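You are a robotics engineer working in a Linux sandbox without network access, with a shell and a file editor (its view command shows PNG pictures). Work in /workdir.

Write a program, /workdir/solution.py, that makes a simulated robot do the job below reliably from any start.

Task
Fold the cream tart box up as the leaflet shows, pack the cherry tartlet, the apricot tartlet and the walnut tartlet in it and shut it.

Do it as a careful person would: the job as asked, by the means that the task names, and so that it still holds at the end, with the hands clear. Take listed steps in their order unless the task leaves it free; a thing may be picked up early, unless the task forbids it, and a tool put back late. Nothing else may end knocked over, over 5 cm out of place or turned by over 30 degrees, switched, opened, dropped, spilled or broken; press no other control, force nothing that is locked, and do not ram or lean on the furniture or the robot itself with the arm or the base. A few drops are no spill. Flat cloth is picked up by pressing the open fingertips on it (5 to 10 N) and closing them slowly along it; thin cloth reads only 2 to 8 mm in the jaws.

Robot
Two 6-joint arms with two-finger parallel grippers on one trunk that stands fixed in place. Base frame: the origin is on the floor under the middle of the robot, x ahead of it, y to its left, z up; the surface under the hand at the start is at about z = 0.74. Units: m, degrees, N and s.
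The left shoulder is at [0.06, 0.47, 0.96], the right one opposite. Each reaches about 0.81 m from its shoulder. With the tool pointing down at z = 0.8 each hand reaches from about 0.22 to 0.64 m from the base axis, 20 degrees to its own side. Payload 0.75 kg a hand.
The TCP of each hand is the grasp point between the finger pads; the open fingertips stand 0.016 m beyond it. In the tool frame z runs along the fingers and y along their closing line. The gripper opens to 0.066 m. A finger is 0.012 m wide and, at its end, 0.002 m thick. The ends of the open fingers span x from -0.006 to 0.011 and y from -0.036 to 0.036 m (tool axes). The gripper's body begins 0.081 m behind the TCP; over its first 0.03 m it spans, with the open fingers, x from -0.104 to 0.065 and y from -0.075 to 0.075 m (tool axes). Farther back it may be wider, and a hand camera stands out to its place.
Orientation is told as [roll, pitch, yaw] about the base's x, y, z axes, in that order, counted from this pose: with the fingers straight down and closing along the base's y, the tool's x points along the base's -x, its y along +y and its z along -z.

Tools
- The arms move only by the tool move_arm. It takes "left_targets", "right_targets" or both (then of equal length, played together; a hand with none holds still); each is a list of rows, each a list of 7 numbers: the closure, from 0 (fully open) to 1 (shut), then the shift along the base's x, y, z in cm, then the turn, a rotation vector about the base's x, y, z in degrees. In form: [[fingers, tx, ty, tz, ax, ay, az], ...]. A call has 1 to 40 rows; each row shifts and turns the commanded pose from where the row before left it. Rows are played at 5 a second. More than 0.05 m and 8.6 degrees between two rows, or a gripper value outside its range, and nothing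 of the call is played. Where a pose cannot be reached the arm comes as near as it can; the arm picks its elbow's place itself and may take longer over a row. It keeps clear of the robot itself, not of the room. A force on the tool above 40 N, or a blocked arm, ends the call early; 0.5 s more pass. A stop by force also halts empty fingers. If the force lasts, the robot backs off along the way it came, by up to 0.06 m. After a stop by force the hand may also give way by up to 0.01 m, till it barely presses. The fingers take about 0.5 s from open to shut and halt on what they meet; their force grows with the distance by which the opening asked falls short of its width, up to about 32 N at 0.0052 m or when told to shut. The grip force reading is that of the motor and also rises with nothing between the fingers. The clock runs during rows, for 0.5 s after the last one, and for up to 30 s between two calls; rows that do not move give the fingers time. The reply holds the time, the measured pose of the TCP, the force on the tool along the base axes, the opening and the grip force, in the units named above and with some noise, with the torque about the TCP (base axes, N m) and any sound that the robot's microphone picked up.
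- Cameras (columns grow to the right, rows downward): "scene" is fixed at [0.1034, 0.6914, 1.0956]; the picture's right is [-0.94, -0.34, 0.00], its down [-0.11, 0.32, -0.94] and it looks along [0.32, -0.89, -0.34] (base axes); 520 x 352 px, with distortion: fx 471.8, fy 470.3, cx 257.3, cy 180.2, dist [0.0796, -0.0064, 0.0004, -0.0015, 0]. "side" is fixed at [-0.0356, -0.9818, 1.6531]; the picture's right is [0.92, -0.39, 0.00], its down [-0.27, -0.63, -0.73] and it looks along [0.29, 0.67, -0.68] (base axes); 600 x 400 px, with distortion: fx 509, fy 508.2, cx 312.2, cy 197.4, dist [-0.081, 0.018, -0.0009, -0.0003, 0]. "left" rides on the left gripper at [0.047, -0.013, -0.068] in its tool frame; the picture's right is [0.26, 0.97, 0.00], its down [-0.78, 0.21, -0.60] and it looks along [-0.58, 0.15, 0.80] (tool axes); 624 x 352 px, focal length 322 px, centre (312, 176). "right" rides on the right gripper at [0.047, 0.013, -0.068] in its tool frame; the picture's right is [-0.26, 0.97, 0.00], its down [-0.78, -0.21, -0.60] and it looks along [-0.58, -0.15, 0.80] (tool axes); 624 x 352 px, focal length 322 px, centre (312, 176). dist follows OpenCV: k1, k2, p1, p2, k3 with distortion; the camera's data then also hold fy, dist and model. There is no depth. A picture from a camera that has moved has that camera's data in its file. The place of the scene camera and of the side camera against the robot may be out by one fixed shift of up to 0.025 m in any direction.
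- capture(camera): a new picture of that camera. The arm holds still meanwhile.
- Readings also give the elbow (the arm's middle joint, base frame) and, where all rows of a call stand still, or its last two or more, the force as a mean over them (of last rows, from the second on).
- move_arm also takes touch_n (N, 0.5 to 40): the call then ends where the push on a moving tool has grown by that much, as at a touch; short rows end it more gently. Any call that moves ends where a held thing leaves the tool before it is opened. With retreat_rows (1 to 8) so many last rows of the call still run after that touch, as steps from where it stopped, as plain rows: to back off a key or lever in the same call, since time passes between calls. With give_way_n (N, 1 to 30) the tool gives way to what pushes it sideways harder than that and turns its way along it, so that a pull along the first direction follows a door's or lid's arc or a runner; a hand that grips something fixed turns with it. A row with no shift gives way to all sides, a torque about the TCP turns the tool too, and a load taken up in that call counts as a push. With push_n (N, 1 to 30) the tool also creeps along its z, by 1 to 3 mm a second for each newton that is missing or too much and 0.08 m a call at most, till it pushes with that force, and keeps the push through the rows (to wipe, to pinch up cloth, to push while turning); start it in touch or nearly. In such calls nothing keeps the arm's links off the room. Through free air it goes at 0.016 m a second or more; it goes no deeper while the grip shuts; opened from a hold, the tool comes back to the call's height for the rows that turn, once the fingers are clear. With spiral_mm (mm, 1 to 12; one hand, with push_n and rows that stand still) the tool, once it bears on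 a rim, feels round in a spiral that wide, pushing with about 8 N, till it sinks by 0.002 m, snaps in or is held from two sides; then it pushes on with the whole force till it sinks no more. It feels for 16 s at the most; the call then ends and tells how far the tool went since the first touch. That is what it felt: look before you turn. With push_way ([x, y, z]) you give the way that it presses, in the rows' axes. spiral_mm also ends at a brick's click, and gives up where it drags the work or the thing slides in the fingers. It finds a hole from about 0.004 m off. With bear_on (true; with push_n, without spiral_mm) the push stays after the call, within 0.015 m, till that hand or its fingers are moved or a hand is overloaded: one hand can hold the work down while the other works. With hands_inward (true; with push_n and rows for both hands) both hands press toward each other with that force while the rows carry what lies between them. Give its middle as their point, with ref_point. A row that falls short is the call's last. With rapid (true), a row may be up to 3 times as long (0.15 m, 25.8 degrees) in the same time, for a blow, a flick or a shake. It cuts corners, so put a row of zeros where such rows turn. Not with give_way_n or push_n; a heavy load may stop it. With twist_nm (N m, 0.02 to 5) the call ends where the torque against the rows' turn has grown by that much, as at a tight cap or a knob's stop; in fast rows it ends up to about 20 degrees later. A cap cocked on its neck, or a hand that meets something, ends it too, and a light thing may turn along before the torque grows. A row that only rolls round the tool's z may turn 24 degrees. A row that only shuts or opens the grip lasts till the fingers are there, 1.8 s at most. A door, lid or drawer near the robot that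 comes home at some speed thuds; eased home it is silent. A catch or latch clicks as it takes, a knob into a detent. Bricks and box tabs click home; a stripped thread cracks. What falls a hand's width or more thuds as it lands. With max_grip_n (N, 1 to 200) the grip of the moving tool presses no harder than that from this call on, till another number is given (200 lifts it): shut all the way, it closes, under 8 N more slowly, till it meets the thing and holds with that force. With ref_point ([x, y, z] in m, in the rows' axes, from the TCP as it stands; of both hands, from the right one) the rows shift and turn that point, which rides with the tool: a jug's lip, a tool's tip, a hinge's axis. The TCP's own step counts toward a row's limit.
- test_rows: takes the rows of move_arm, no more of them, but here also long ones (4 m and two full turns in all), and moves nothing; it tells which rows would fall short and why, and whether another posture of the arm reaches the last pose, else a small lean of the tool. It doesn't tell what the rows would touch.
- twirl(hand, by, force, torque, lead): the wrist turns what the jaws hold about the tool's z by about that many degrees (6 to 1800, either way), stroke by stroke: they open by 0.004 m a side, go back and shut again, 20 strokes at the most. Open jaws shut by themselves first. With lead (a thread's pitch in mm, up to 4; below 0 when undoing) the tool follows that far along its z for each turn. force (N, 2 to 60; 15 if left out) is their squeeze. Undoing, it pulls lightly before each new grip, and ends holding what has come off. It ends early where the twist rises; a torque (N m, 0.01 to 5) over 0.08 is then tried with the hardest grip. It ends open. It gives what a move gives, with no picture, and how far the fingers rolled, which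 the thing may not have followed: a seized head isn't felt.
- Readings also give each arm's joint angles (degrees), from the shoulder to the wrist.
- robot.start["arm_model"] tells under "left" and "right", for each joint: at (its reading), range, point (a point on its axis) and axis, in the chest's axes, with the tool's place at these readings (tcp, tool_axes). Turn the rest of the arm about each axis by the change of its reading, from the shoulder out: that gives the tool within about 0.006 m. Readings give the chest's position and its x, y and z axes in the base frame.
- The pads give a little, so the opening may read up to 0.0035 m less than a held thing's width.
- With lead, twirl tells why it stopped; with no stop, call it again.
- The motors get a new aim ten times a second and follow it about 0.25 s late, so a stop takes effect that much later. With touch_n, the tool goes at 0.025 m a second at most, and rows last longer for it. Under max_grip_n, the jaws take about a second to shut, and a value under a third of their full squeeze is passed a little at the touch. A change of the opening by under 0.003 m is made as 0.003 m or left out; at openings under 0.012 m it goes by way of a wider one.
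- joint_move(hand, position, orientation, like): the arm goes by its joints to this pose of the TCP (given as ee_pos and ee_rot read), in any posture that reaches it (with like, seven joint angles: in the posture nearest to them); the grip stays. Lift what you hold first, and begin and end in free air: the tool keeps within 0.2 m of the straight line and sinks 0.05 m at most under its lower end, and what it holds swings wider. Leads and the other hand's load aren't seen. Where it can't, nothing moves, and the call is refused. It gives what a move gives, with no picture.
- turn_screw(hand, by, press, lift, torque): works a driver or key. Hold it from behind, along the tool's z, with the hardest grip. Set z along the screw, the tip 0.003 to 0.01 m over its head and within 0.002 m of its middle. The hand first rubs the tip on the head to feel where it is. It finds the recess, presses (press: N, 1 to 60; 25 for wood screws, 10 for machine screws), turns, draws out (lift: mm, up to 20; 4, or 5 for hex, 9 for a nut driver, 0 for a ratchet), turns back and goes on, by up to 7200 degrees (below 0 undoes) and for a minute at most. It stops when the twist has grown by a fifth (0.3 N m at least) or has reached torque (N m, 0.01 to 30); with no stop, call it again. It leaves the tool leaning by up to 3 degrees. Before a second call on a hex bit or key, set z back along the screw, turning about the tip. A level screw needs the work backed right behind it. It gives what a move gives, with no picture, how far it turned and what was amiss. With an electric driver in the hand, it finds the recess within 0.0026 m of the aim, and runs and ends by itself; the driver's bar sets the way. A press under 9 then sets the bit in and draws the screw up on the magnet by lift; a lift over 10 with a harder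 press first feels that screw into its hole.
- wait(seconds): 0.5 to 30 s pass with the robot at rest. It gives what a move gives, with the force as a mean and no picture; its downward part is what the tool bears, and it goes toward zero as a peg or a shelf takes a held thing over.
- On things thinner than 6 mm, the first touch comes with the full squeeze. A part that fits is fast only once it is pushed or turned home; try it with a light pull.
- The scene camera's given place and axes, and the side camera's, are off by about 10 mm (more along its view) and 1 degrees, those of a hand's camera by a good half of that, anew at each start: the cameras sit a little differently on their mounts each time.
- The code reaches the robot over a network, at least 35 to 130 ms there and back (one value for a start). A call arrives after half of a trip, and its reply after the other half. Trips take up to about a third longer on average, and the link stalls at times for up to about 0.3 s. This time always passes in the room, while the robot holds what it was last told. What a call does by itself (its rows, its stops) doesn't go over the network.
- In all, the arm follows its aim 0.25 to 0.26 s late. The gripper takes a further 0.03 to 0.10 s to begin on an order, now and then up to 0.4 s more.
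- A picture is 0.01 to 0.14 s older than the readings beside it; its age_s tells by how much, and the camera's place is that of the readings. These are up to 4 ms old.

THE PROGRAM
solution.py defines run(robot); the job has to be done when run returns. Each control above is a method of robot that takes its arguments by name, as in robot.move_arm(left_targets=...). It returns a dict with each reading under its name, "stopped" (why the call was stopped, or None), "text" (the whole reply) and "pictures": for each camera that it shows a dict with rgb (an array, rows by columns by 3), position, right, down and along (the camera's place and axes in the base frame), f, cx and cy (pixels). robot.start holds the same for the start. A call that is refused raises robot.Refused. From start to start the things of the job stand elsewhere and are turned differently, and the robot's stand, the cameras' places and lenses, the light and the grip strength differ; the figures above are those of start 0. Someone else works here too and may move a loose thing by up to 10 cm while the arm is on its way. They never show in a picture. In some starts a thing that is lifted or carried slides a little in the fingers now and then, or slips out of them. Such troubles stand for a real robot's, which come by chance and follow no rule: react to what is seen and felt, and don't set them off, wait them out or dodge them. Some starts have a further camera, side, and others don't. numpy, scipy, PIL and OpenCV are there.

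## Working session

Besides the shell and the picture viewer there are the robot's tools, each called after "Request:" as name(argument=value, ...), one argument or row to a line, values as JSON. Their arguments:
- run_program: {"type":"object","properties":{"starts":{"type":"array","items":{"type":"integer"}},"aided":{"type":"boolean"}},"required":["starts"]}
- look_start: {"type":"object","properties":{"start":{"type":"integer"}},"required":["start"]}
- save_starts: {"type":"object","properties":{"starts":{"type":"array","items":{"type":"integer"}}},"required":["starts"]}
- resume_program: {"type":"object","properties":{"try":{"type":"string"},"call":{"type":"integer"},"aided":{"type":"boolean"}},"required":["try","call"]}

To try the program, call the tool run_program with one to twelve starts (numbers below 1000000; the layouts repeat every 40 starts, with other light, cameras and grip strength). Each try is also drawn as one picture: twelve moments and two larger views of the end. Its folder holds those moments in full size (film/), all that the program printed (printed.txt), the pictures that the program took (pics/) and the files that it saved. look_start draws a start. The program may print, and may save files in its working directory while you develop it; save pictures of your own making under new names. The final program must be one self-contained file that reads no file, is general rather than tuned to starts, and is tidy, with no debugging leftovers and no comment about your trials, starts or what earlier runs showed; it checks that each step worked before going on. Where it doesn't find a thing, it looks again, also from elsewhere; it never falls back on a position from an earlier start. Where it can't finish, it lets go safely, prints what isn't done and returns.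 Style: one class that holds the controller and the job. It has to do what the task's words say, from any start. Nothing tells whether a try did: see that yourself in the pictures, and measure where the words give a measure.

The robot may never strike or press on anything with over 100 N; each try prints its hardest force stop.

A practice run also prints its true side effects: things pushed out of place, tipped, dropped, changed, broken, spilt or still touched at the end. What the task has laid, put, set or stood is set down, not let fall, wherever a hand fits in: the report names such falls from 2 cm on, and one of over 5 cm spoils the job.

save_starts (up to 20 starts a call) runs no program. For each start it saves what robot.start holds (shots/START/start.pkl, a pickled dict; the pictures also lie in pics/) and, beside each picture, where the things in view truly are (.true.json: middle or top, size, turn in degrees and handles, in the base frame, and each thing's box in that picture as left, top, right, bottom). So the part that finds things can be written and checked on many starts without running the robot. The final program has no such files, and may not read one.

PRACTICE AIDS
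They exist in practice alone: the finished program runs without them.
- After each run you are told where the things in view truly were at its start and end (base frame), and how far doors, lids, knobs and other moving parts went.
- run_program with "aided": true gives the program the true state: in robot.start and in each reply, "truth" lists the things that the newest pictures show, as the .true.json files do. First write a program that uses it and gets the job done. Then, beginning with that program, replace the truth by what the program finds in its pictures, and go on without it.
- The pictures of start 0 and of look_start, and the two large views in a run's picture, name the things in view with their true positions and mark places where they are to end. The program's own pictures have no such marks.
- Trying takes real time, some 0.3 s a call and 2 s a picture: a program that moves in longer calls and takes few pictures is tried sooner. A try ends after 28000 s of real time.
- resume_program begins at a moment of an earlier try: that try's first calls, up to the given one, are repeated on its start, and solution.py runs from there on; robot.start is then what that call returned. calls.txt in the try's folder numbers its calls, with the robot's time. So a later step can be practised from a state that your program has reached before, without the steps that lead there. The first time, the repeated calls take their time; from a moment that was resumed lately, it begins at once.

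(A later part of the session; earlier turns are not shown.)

```bash
cd /workdir && ls -la . src dev && cat src/a_head.py src/b_class.py src/c_arm.py
```

```text
.:
total 80
drwxr-xr-x  9 agent agent  4096 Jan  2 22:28 .
drwxr-xr-x 22 root  root   4096 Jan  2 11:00 ..
drwxr-xr-x  2 agent agent  4096 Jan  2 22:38 dev
drwxr-xr-x  2 agent agent  4096 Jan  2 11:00 pics
drwxr-xr-x 23 agent agent  4096 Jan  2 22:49 runs
drwxr-xr-x 42 agent agent  4096 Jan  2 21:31 shots
-rw-r--r--  1 agent agent 41218 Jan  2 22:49 solution.py
drwxr-xr-x  2 agent agent  4096 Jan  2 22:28 src
drwxr-xr-x  3 agent agent  4096 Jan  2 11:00 start0
drwxr-xr-x  2 agent agent  4096 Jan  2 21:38 v

dev:
total 692
drwxr-xr-x 2 agent agent   4096 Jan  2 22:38 .
drwxr-xr-x 9 agent agent   4096 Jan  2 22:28 ..
-rw-r--r-- 1 agent agent    751 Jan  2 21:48 an1.py
-rw-r--r-- 1 agent agent   1727 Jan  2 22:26 an10.py
-rw-r--r-- 1 agent agent   1379 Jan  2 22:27 an11.py
-rw-r--r-- 1 agent agent    645 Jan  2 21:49 an2.py
-rw-r--r-- 1 agent agent    954 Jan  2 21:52 an3.py
-rw-r--r-- 1 agent agent    953 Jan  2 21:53 an4.py
-rw-r--r-- 1 agent agent   1457 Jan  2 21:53 an5.py
-rw-r--r-- 1 agent agent   2611 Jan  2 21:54 an6.py
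-rw-r--r-- 1 agent agent   1554 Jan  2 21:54 an7.py
-rw-r--r-- 1 agent agent   2326 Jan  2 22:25 an8.py
-rw-r--r-- 1 agent agent   1573 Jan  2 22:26 an9.py
-rw-r--r-- 1 agent agent    763 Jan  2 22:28 b2.py
-rw-r--r-- 1 agent agent   1280 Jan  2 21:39 base0.py
-rw-r--r-- 1 agent agent    601 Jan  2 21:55 build.py
-rw-r--r-- 1 agent agent 445323 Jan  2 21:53 calib.pkl
-rw-r--r-- 1 agent agent   1532 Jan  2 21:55 e2.py
-rw-r--r-- 1 agent agent    726 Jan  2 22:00 e3.py
-rw-r--r-- 1 agent agent   1036 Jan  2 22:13 e4.py
-rw-r--r-- 1 agent agent    594 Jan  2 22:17 e5.py
-rw-r--r-- 1 agent agent    724 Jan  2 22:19 e6.py
-rw-r--r-- 1 agent agent    854 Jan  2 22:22 e7.py
-rw-r--r-- 1 agent agent   1526 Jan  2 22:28 e8.py
-rw-r--r-- 1 agent agent   1036 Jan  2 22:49 e9.py
-rw-r--r-- 1 agent agent   5275 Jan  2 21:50 fing.py
-rw-r--r-- 1 agent agent   1287 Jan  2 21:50 fing2.py
-rw-r--r-- 1 agent agent   2244 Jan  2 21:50 fing3.py
-rw-r--r-- 1 agent agent   5126 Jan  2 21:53 flat.py
-rw-r--r-- 1 agent agent  83379 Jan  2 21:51 flines.pkl
-rw-r--r-- 1 agent agent    886 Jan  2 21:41 geo.py
-rw-r--r-- 1 agent agent   4090 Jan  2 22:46 h.py
-rw-r--r-- 1 agent agent   4441 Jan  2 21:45 lib0.py
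-rw-r--r-- 1 agent agent   4657 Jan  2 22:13 lib1.py
-rw-r--r-- 1 agent agent    629 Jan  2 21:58 m.py
-rw-r--r-- 1 agent agent    650 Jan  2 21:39 mont.py
-rwxr-xr-x 1 agent agent     47 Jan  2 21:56 o.sh
-rw-r--r-- 1 agent agent   5425 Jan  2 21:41 poses.json
-rw-r--r-- 1 agent agent    636 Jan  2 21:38 summ.py
-rw-r--r-- 1 agent agent   1098 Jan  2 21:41 truthgeo.py

src:
total 28
drwxr-xr-x 2 agent agent 4096 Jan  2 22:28 .
drwxr-xr-x 9 agent agent 4096 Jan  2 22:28 ..
-rw-r--r-- 1 agent agent 1466 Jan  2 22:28 a_head.py
-rw-r--r-- 1 agent agent  308 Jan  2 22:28 b_class.py
-rw-r--r-- 1 agent agent 9104 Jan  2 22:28 c_arm.py
"""Fold the cream tart box, pack the three tartlets in it and shut it."""
from types import SimpleNamespace

import cv2
import numpy as np
from scipy.spatial.transform import Rotation

HANDS = ('left', 'right')
X, Y, Z = np.eye(3)
JOINTS = [0, 1, 3, 4, 5, 6]              # the third joint reading is a fixed dummy
OPEN = 0.066
TIP = np.array([0.0045, 0.0, 0.016])     # midway between the fingertips, tool axes

# How far a joint trails its command: friction (rad), and the parts that grow with the
# gravity torque of one kilogram at the hand (rad per N m); then its stiffness (N m per rad).
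FRICTION = np.radians([0.275, 0.06, 0.55, 0.14, 0.177, 0.366])
LOAD_FRICTION = np.radians([0, 0.149, 0, 0, 0, 0])
SAG = np.radians([0, 0.276, 0.139, 0.8, 0.175, 0])
STIFFNESS = np.array([65.0, 265.0, 227.0, 25.0, 45.0, 10.0])


def turn(axis, degrees):
    """Rotation matrix about an axis."""
    return from_vector(np.radians(degrees) * unit(axis))


def from_vector(vector):
    return Rotation.from_rotvec(vector).as_matrix()


def to_vector(matrix):
    return Rotation.from_matrix(matrix).as_rotvec()


def unit(vector):
    vector = np.asarray(vector, float)
    return vector / np.maximum(np.linalg.norm(vector, axis=-1, keepdims=True), 1e-12)


def tool_axes(roll_pitch_yaw):
    """The tool's axes (columns) for an orientation as the robot tells it."""
    return Rotation.from_euler('xyz', roll_pitch_yaw, degrees=True).as_matrix() @ np.diag([-1.0, 1.0, -1.0])


ARM_STATE = {'left': slice(20, 32), 'right': slice(32, 44)}


class Packer:
    """Controller and job."""

    def __init__(self, robot):
        self.robot, self.last = robot, robot.start
        self.state = np.zeros(68)
        self.arms = {}
        for hand in HANDS:
            self.make_arm(hand)

    # ------------------------------------------------------------------ arms

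    def make_arm(self, hand):
        model = self.robot.start['arm_model'][hand]
        chest = np.array(self.last['chest position'])
        arm = SimpleNamespace(
            at=np.radians(model['at'])[JOINTS], limits=np.radians(model['range'])[JOINTS],
            points=np.array(model['point'])[JOINTS] + chest, axes=unit(np.array(model['axis'])[JOINTS]),
            tcp=np.array(model['tcp']) + chest, tool=from_vector(to_vector(np.array(model['tool_axes']).T)),
            closure=0.0, aim=None)
        arm.cross = np.cross(np.eye(3)[None], arm.axes[:, None])
        self.arms[hand] = arm
        self.anchor(hand, np.zeros(6))

    def forward(self, hand, q):
        """TCP, tool axes, Jacobian and joint places at these joint angles."""
        arm = self.arms[hand]
        angle = (q - arm.at)[:, None, None]
        steps = np.eye(3) + np.sin(angle) * arm.cross + (1 - np.cos(angle)) * arm.cross @ arm.cross
        rotation, shift = np.eye(3), np.zeros(3)
        places, axes = np.zeros((6, 3)), np.zeros((6, 3))
        for j in range(6):
            places[j], axes[j] = rotation @ arm.points[j] + shift, rotation @ arm.axes[j]
            rotation = rotation @ steps[j]
            shift = places[j] - rotation @ arm.points[j]
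        tcp = rotation @ arm.tcp + shift
        return tcp, rotation @ arm.tool, np.vstack([np.cross(axes, tcp - places).T, axes.T]), places

    def inverse(self, hand, tcp, axes, q):
        """Joint angles near q for a pose, or None."""
        limits = self.arms[hand].limits
        weight = np.array([1, 1, 1, 0.2, 0.2, 0.2])
        for _ in range(30):
            at, at_axes, jacobian, _ = self.forward(hand, q)
            error = np.r_[tcp - at, to_vector(axes @ at_axes.T)] * weight
            if np.linalg.norm(error) < 2e-5:
                return q
            jacobian = jacobian * weight[:, None]
            step = np.linalg.solve(jacobian.T @ jacobian + 1e-6 * np.eye(6), jacobian.T @ error)
            q = np.clip(q + step * min(1.0, 0.5 / np.abs(step).max()), limits[:, 0] + 0.05, limits[:, 1] - 0.05)
        return None

    def read_pose(self, hand):
        return np.array(self.last[hand + '_ee_pos']), tool_axes(self.last[hand + '_ee_rot'])

    def joints(self, hand):
        return np.radians(self.last[hand + '_joint angles'])[JOINTS]

    def gap(self, hand):
        return self.last[hand + '_finger_gap']

    def true_pose(self, hand, q=None, errors=None):
        """Where the fingertips truly are at these joint readings, and the tool's axes."""
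        errors = self.state[ARM_STATE[hand]] if errors is None else errors
        tcp, axes, _, _ = self.forward(hand, (self.joints(hand) if q is None else q) + errors[:6])
        return tcp + errors[6:9] + axes @ (errors[9:12] + TIP), axes

    def joints_for(self, hand, tip, axes, q):
        """The joint readings that truly put the fingertips at a pose, or None."""
        errors = self.state[ARM_STATE[hand]]
        q = self.inverse(hand, tip - errors[6:9] - axes @ (errors[9:12] + TIP), axes, q + errors[:6])
        return None if q is None else q - errors[:6]

    def lead(self, hand, q, going, force=None):
        """How far the joints must be commanded beyond q, going in these directions and exerting this force."""
        tcp, axes, jacobian, places = self.forward(hand, q)
        gravity = 9.81 * np.cross(jacobian[3:].T, tcp - 0.12 * axes[:, 2] - places)[:, 2]
        lead = SAG * gravity + (FRICTION + LOAD_FRICTION * np.abs(gravity)) * going
        if force is not None:
            lead = lead + jacobian.T @ np.r_[force, np.cross(axes @ TIP, force)] / STIFFNESS
        return lead

    def anchor(self, hand, going):
        """Take the commanded pose to be the one that holds the arm where it is."""
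        arm, q = self.arms[hand], self.joints(hand)
        arm.command = self.forward(hand, q + self.lead(hand, q, going))[:2]
        arm.going, arm.aim = going, None
        arm.doubt = np.diag([0.004] * 3 + [0.006] * 3) ** 2

    def learn_command(self, hand, moved):
        """After a move through free air, the joints that moved tell where the command really lies."""
        arm, q = self.arms[hand], self.joints(hand)
        tcp, axes, jacobian, _ = self.forward(hand, q + self.lead(hand, q, arm.going))
        to_joints = np.linalg.pinv(jacobian, 1e-3)[moved]
        surprise = to_joints @ np.r_[tcp - arm.command[0], to_vector(axes @ arm.command[1].T)]
        arm.doubt = arm.doubt + np.diag([0.0005] * 3 + [0.0008] * 3) ** 2
        noise = to_joints @ np.diag([0.0006] * 3 + [0.002] * 3) ** 2 @ to_joints.T + 0.0012 ** 2 * np.eye(len(surprise))
        gain = arm.doubt @ to_joints.T @ np.linalg.inv(to_joints @ arm.doubt @ to_joints.T + noise)
        fix = gain @ surprise
        arm.doubt = arm.doubt - gain @ to_joints @ arm.doubt
        arm.command = arm.command[0] + fix[:3], from_vector(fix[3:]) @ arm.command[1]

    def call(self, name, **arguments):
        reply = getattr(self.robot, name)(**arguments)
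        if 'clock' in reply:
            self.last = reply
        return reply

    def plan_rows(self, hand, way, step):
        """Rows for a way of poses, with the lead that the soft joints need."""
        arm = self.arms[hand]
        q = self.joints(hand)
        before = arm.aim or self.pose(*self.true_pose(hand))
        closure, going, command = arm.closure, arm.going.copy(), arm.command
        rows, travel = [], np.zeros(6)
        for pose in way:
            swing = to_vector(pose.axes @ before.axes.T)
            count = max(pose.rows, int(np.ceil(max(np.linalg.norm(pose.tip - before.tip) / step,
                                                   np.linalg.norm(swing) / min(4 * step, 0.11)))))
            closure_to = closure if pose.gap is None else float(np.clip(1 - pose.gap / OPEN, 0, 1))
            for share in np.arange(1, count + 1) / count:
                q_next = self.joints_for(hand, before.tip + share * (pose.tip - before.tip),
                                         from_vector(share * swing) @ before.axes, q)
                if q_next is None:
                    raise RuntimeError('the %s arm cannot reach there' % hand)
                change = q_next - q
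                moving = np.abs(change) > np.radians(0.03)
                travel = np.where(moving & (change * going <= 0), 0, travel) + change
                going = np.where(moving, np.sign(change), going)
                q = q_next
                force = before.force + share * (pose.force - before.force)
                target = self.forward(hand, q + self.lead(hand, q, going, force))[:2]
                shift, twist = 100 * (target[0] - command[0]), np.degrees(to_vector(target[1] @ command[1].T))
                parts = int(max(np.linalg.norm(shift) / 4.9, np.linalg.norm(twist) / 8.5)) + 1
                rows += [[closure + share * (closure_to - closure), *(shift / parts), *(twist / parts)]] * parts
                command = target
            before, closure = pose, closure_to
        return SimpleNamespace(rows=rows, going=going, command=command, closure=closure, aim=before,
                               moved=np.abs(travel) > np.radians(0.5))

    @staticmethod
    def pose(tip, axes, gap=None, force=(0, 0, 0), rows=1):
        """A pose of the fingertips, with the opening to ask for and the force to exert there."""
        return SimpleNamespace(tip=np.array(tip, float), axes=axes, gap=gap, force=np.array(force, float), rows=rows)

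    def move(self, ways, step=0.03, hold=0, free=False, **options):
        """Play a way for one hand or for both. `free`: it ends in free air."""
        plans = {hand: self.plan_rows(hand, way, step) for hand, way in ways.items()}
        length = max(len(plan.rows) for plan in plans.values()) + hold
        for first in range(0, length, 40):
            targets = {}
            for hand, plan in plans.items():
                rows = plan.rows + [[plan.closure, 0, 0, 0, 0, 0, 0]] * (length - len(plan.rows))
                targets[hand + '_targets'] = [[float(value) for value in row] for row in rows[first:first + 40]]
            if self.call('move_arm', **targets, **options)['stopped']:
                for hand in plans:
                    self.arms[hand].closure = float(np.clip(1 - self.gap(hand) / OPEN, 0, 1))
                    self.anchor(hand, np.zeros(6))
                return False
        for hand, plan in plans.items():
            arm = self.arms[hand]
            arm.going, arm.command, arm.closure, arm.aim = plan.going, plan.command, plan.closure, plan.aim
            if free and plan.moved.any():
                self.learn_command(hand, plan.moved)
        return True

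    def settle(self, hand, within=0.0012):
        """Trim the hand onto its aim, in free air."""
        aim = self.arms[hand].aim
        for _ in range(3):
            if np.linalg.norm(self.true_pose(hand)[0] - aim.tip) < within:
                break
            self.move({hand: [self.pose(aim.tip, aim.axes, rows=1)]}, hold=1, free=True)
```

```bash
cd /workdir && cat dev/h.py dev/b2.py dev/e8.py dev/e9.py dev/o.sh dev/m.py
```

```text
import pickle
OUT=open('out.txt','w')
def fmt(x): return '['+' '.join('%g'%(round(v,3)+0) for v in x.ravel())+']' if isinstance(x,np.ndarray) else str(x)
def print(*a): OUT.write(' '.join(fmt(x) for x in a)+'\n'); OUT.flush()
class Dev(Packer):
    def __init__(s,robot,state=None):
        s.log=[]; s.n=0; s.T={}; s.quiet=False
        if state: s.__dict__.update(pickle.loads(state)); s.robot=robot; s.log=[]
        else:
            Packer.__init__(s,robot); s.mount={}; s.P={h:np.diag(np.array([.015,.008,.008,.05,.035,.04]+[.004]*3+[.001]*3)**2) for h in HANDS}
        s.note(robot.start,'start',{})
        if not state: s.ref=s.frame()
    def note(s,L,name,kw):
        for t in L.get('truth',[]): s.T[t['name'].replace('cream tart box ','')]=t
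        s.log.append(dict(n=s.n,name=name,kw=kw,L={k:v for k,v in L.items() if k!='pictures'}))
    def call(s,name,**kw):
        L=Packer.call(s,name,**kw); s.n+=1; s.note(L,name,kw); return L
    def mark(s):
        d={k:v for k,v in s.__dict__.items() if k not in('robot','log')}; d['last']={k:v for k,v in s.last.items() if k not in('pictures','truth')}
        pickle.dump(d,open(f'state{s.n}.pkl','wb')); print('MARK',s.n)
    def save(s): pickle.dump(s.log,open('log.pkl','wb')); s.mark()
    def cap(s,cam): return s.call('capture',camera=cam)['pictures'][cam]
    def ang(s): return {k:t['now'] for k,t in s.T.items() if 'now' in t and abs(t['now'])>0.9}
    def frame(s):
        T=s.T; b=T['cream tart box']; y0=b['yaw']-180; y0=(y0+180)%360-180
        if 'front wall' in T and 'back wall' in T:
            d=np.array(T['front wall']['pivot'])-T['back wall']['pivot']; y=np.degrees(np.arctan2(-d[0],d[1]))
            if abs(y-y0)<0.8: y0=(y+y0)/2
        return np.array([*b['centre'][:2],0.74]),turn(Z,y0)
    def look(s,h):
        rgb=s.cap(h)['rgb']; o,B=s.frame(); first=h not in s.mount
        if first: s.mount[h]=fit_fingers(rgb,h)[0]
        ct,Rt=fcam(h,s.mount[h]); p,R=s.true_pose(h); p=p-R@TIP; M=fmask(h,s.mount[h],s.gap(h)); P,N,_=outline()
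        cc,RR=B.T@(p+R@ct-o),B.T@R@Rt
        if first: cc,RR=coarse(rgb,cc,RR,M,P,N)
        cc,RR,e,ok,Q,H=fit_pose(rgb,cc,RR,M,P,N,(15,10,6,4,2,2))
        Rm=B@RR@Rt.T; pm=o+B@cc-Rm@ct; Bb=np.kron(np.eye(2),B); cov=np.linalg.inv(Bb@H@Bb.T+np.eye(6))+np.diag([0.8e-3]*3+[0.003]*3)**2
        x=s.state[ARM_STATE[h]]
        A=np.c_[s.forward(h,s.joints(h)+x[:6])[2],np.eye(6)[:,:3],np.vstack([R,np.zeros((3,3))])]; r=np.r_[pm-p,to_vector(Rm@R.T)]
        K=s.P[h]@A.T@np.linalg.inv(A@s.P[h]@A.T+cov); x+=K@r; s.P[h]=s.P[h]-K@A@s.P[h]; s.arms[h].aim=None
        print('look',h,round(e,2),ok.sum(),(r*[1e3,1e3,1e3,57,57,57]).round(1))
    def rep(s,h,tag=''):
        L=s.last; b=s.T.get('cream tart box',{}); o,B=s.ref; p,R=s.true_pose(h); w=s.arms[h].aim or s.pose(p,R)
        snd=L['text'][L['text'].find('sound'):].split('\n')[0] if 'sound' in L['text'] else ''
        print(s.n,tag,h[0],(1000*B.T@(p-o)).round(0),'e',(1000*B.T@(p-w.tip)).round(1),np.degrees(B.T@to_vector(R@w.axes.T)).round(0),'F',(B.T@L[h+'_contact_force']).round(0),'g',round(1000*s.gap(h),1),L[h+'_grasp_force'],L['stopped'] or '',snd,'|',(1e3*B.T@(np.array(b['centre'])-o)).round(0),b.get('yaw'),b.get('tilt') or '',' '.join(''.join(w[0] for w in k.split())+'=%.0f'%v for k,v in s.ang().items()))
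    def go(s,h,*way,tag='',**kw):
        r=s.move({h:list(way)},**kw)
        if not s.quiet: s.rep(h,tag)
        return r
    def bp(s,u,v,z): o,B=s.ref; return o+B@np.array([u,v,z])/1e3
    def bR(s,yaw,ru=0,rv=0): B=s.ref[1]; return B@turn(X,ru)@turn(Y,rv)@tool_axes([0,0,yaw])
    def P_(s,u,v,z,yaw=0,ru=0,rv=0,gap=None,f=(0,0,0),n=1,side=0,w=None):
        R=s.bR(yaw,ru,rv); w=gap if w is None else w
        return s.pose(s.bp(u,v,z)-(side*w/2e3*R[:,1] if side else 0),R,None if gap is None else gap/1e3,s.ref[1]@np.array(f,float),n)
    def adopt(s,n):
        s.last=s.robot.start; s.n=n; s.ref=s.frame()
        for h in HANDS: s.anchor(h,np.zeros(6)); s.arms[h].closure=float(np.clip(1-s.gap(h)/OPEN,0,1)); s.arms[h].doubt*=4
    def th(s,name): return s.T[name]['now']
import sys,re,base64,glob
def cut(f,stop="if __name__"):
    s=open('/workdir/dev/'+f).read(); s=s[:s.index(stop)] if stop in s else s
    return '\n'.join(l for l in s.split('\n') if not re.match(r'(from (fing|lib0|geo|flat) |import sys;)',l))+'\n'
s=''.join(open('/workdir/src/'+f).read() for f in('a_head.py','b_class.py','c_arm.py'))
s+='Rot=Rotation\n'+cut('fing.py')+cut('flat.py','def load(')+'def coarse'+open('/workdir/dev/flat.py').read().split('def coarse')[1]+cut('h.py')
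st='None'
if len(sys.argv)>2:
    r,n=sys.argv[2].split(':'); st="__import__('base64').b64decode(%r)"%base64.b64encode(open(glob.glob(f'/workdir/runs/{r}*/state{n}.pkl')[0],'rb').read()).decode()
open('/workdir/solution.py','w').write(s+f'STATE={st}\n'+open(sys.argv[1]).read())
def run(robot):
    c=Dev(robot); P=c.P_; k=dict(hold=1,free=True)
    h='right'; c.go('left',c.pose([0.3,0.38,1.0],tool_axes([0,0,0])),**k)
    c.go(h,P(-30,-100,220,0,0,25),**k); c.look(h)
    c.go(h,P(0,-60,170,90,-15),**k); c.look(h)
    c.go(h,P(-80,0,90,90),**k); c.look(h)
    for p in((-80,0,60),(-80,0,70),(-70,0,70),(-70,-10,65),(-75,-10,65),(-75,-10,62),(-60,-250,200)): c.go(h,P(*p,90),**k)
    h='left'
    c.go(h,P(0,130,220,-90,-10),**k); c.look(h)
    c.go(h,P(-60,100,170,0,-25),**k); c.look(h)
    c.go(h,P(0,120,90,-90,-30),**k); c.look(h); c.mark()
    c.go(h,P(30,60,40,0,-35,gap=0),P(30,60,12,0,-35,n=3),**k); c.settle(h); c.rep(h)
    c.go(h,P(30,60,3,0,-35,n=2),P(30,60,3,0,-35,f=(0,0,-12),n=2),hold=1); c.cap('side'); c.mark()
    h='right'; c.ref=c.frame()
    def Q(u,z,lean=-5,v=-30,**k): return P(u,v,z,90,0,lean,gap=66,side=1,**k)
    c.go(h,Q(-156,80,v=-100),Q(-156,35),Q(-156,8,n=3),**k); c.mark()
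    c.go(h,Q(-156,0,f=(0,0,-2),n=3),hold=1)
    c.go(h,Q(-148,0,f=(1,0,-2),n=2),Q(-148,0,f=(6,0,-1),n=3),hold=1); c.mark()
    for th in(5,10,20,30,40):
        t=np.radians(th); c.go(h,Q(-97.5-50.4*np.cos(t)-1.5*np.sin(t),1.5+50.4*np.sin(t)-1.5*np.cos(t),f=(6*np.cos(t)-2*np.sin(t),0,-6*np.sin(t)*0+1),n=2))
    for u in(-125,-115,-105,-98): c.go(h,Q(u,32,n=2),hold=1)
    c.cap(h);c.cap('side')
    c.go(h,Q(-150,32,n=4),hold=2)
    for u in(-85,-75,-65,-55):
        c.go(h,Q(u,30,n=4),hold=2); c.go(h,Q(-135,30,n=3),hold=2)
    c.call('wait',seconds=20); c.rep(h); c.cap('side')
    c.save()
def run(robot):
    c=Dev(robot,STATE); P=c.P_; k=dict(hold=1,free=True); h='right'
    def Q(u,z,lean=-5,v=-30,**k): return P(u,v,z,90,0,lean,gap=66,side=1,**k)
    f=(4,0,0)
    def back(): c.go(h,Q(-110,34,n=2),Q(-150,30,n=3),Q(-150,18),hold=2,tag='BACK')
    c.go(h,Q(-150,30),Q(-150,18),**k)
    c.go(h,Q(-138,18,f=f,n=2),Q(-122,28,f=f,n=3),Q(-99,32,f=f,n=3),hold=2); back()
    c.go(h,Q(-135,20,f=f,n=2),Q(-122,28,f=f,n=3),Q(-99,32,f=f,n=3),hold=2); c.call('wait',seconds=20); c.rep(h,'held'); back()
    c.go(h,Q(-135,20,f=f,n=2),Q(-122,28,f=f,n=3),Q(-99,32,f=f,n=3),Q(-82,30,f=f,n=3),hold=2); back()
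    c.go(h,Q(-122,28,f=f,n=3),Q(-82,30,f=f,n=4),Q(-68,22,f=(3,0,-3),n=3),hold=2); c.cap('side'); back()
    c.go(h,Q(-122,28,f=f,n=3),Q(-82,30,f=f,n=4),Q(-68,22,f=(3,0,-3),n=3),Q(-62,10,f=(0,0,-6),n=3),hold=2); c.cap('side');
    c.go(h,Q(-62,7,f=(0,0,-12),n=3),hold=2);  c.go(h,Q(-68,25,n=3),Q(-85,35,n=2),hold=0); back()
    c.call('wait',seconds=30); c.rep(h); c.call('wait',seconds=30); c.rep(h); c.cap('side')
    c.save()
cat $(ls -d /workdir/runs/* | tail -1)/out.txt
import sys,glob,cv2,numpy as np
from mont import mont
run=sorted(glob.glob('/workdir/runs/*'))[-1] if len(sys.argv)<2 or sys.argv[1]=='-' else glob.glob('/workdir/runs/'+sys.argv[1]+'*')[0]
pat=sys.argv[2] if len(sys.argv)>2 else '*'
fs=[f for p in pat.split(',') for f in sorted(glob.glob(run+'/pics/'+p+'.png')) if '/000_' not in f]
sl=sys.argv[3] if len(sys.argv)>3 else ':'
fs=eval('fs['+sl+']'); cols=int(sys.argv[4]) if len(sys.argv)>4 else 3; w=int(sys.argv[5]) if len(sys.argv)>5 else 520
mont([(255*(cv2.imread(f)/255.)**0.75).astype(np.uint8) for f in fs],'/workdir/v/a.png',cols,w,[f.split('/')[-1][:-4] for f in fs])
```

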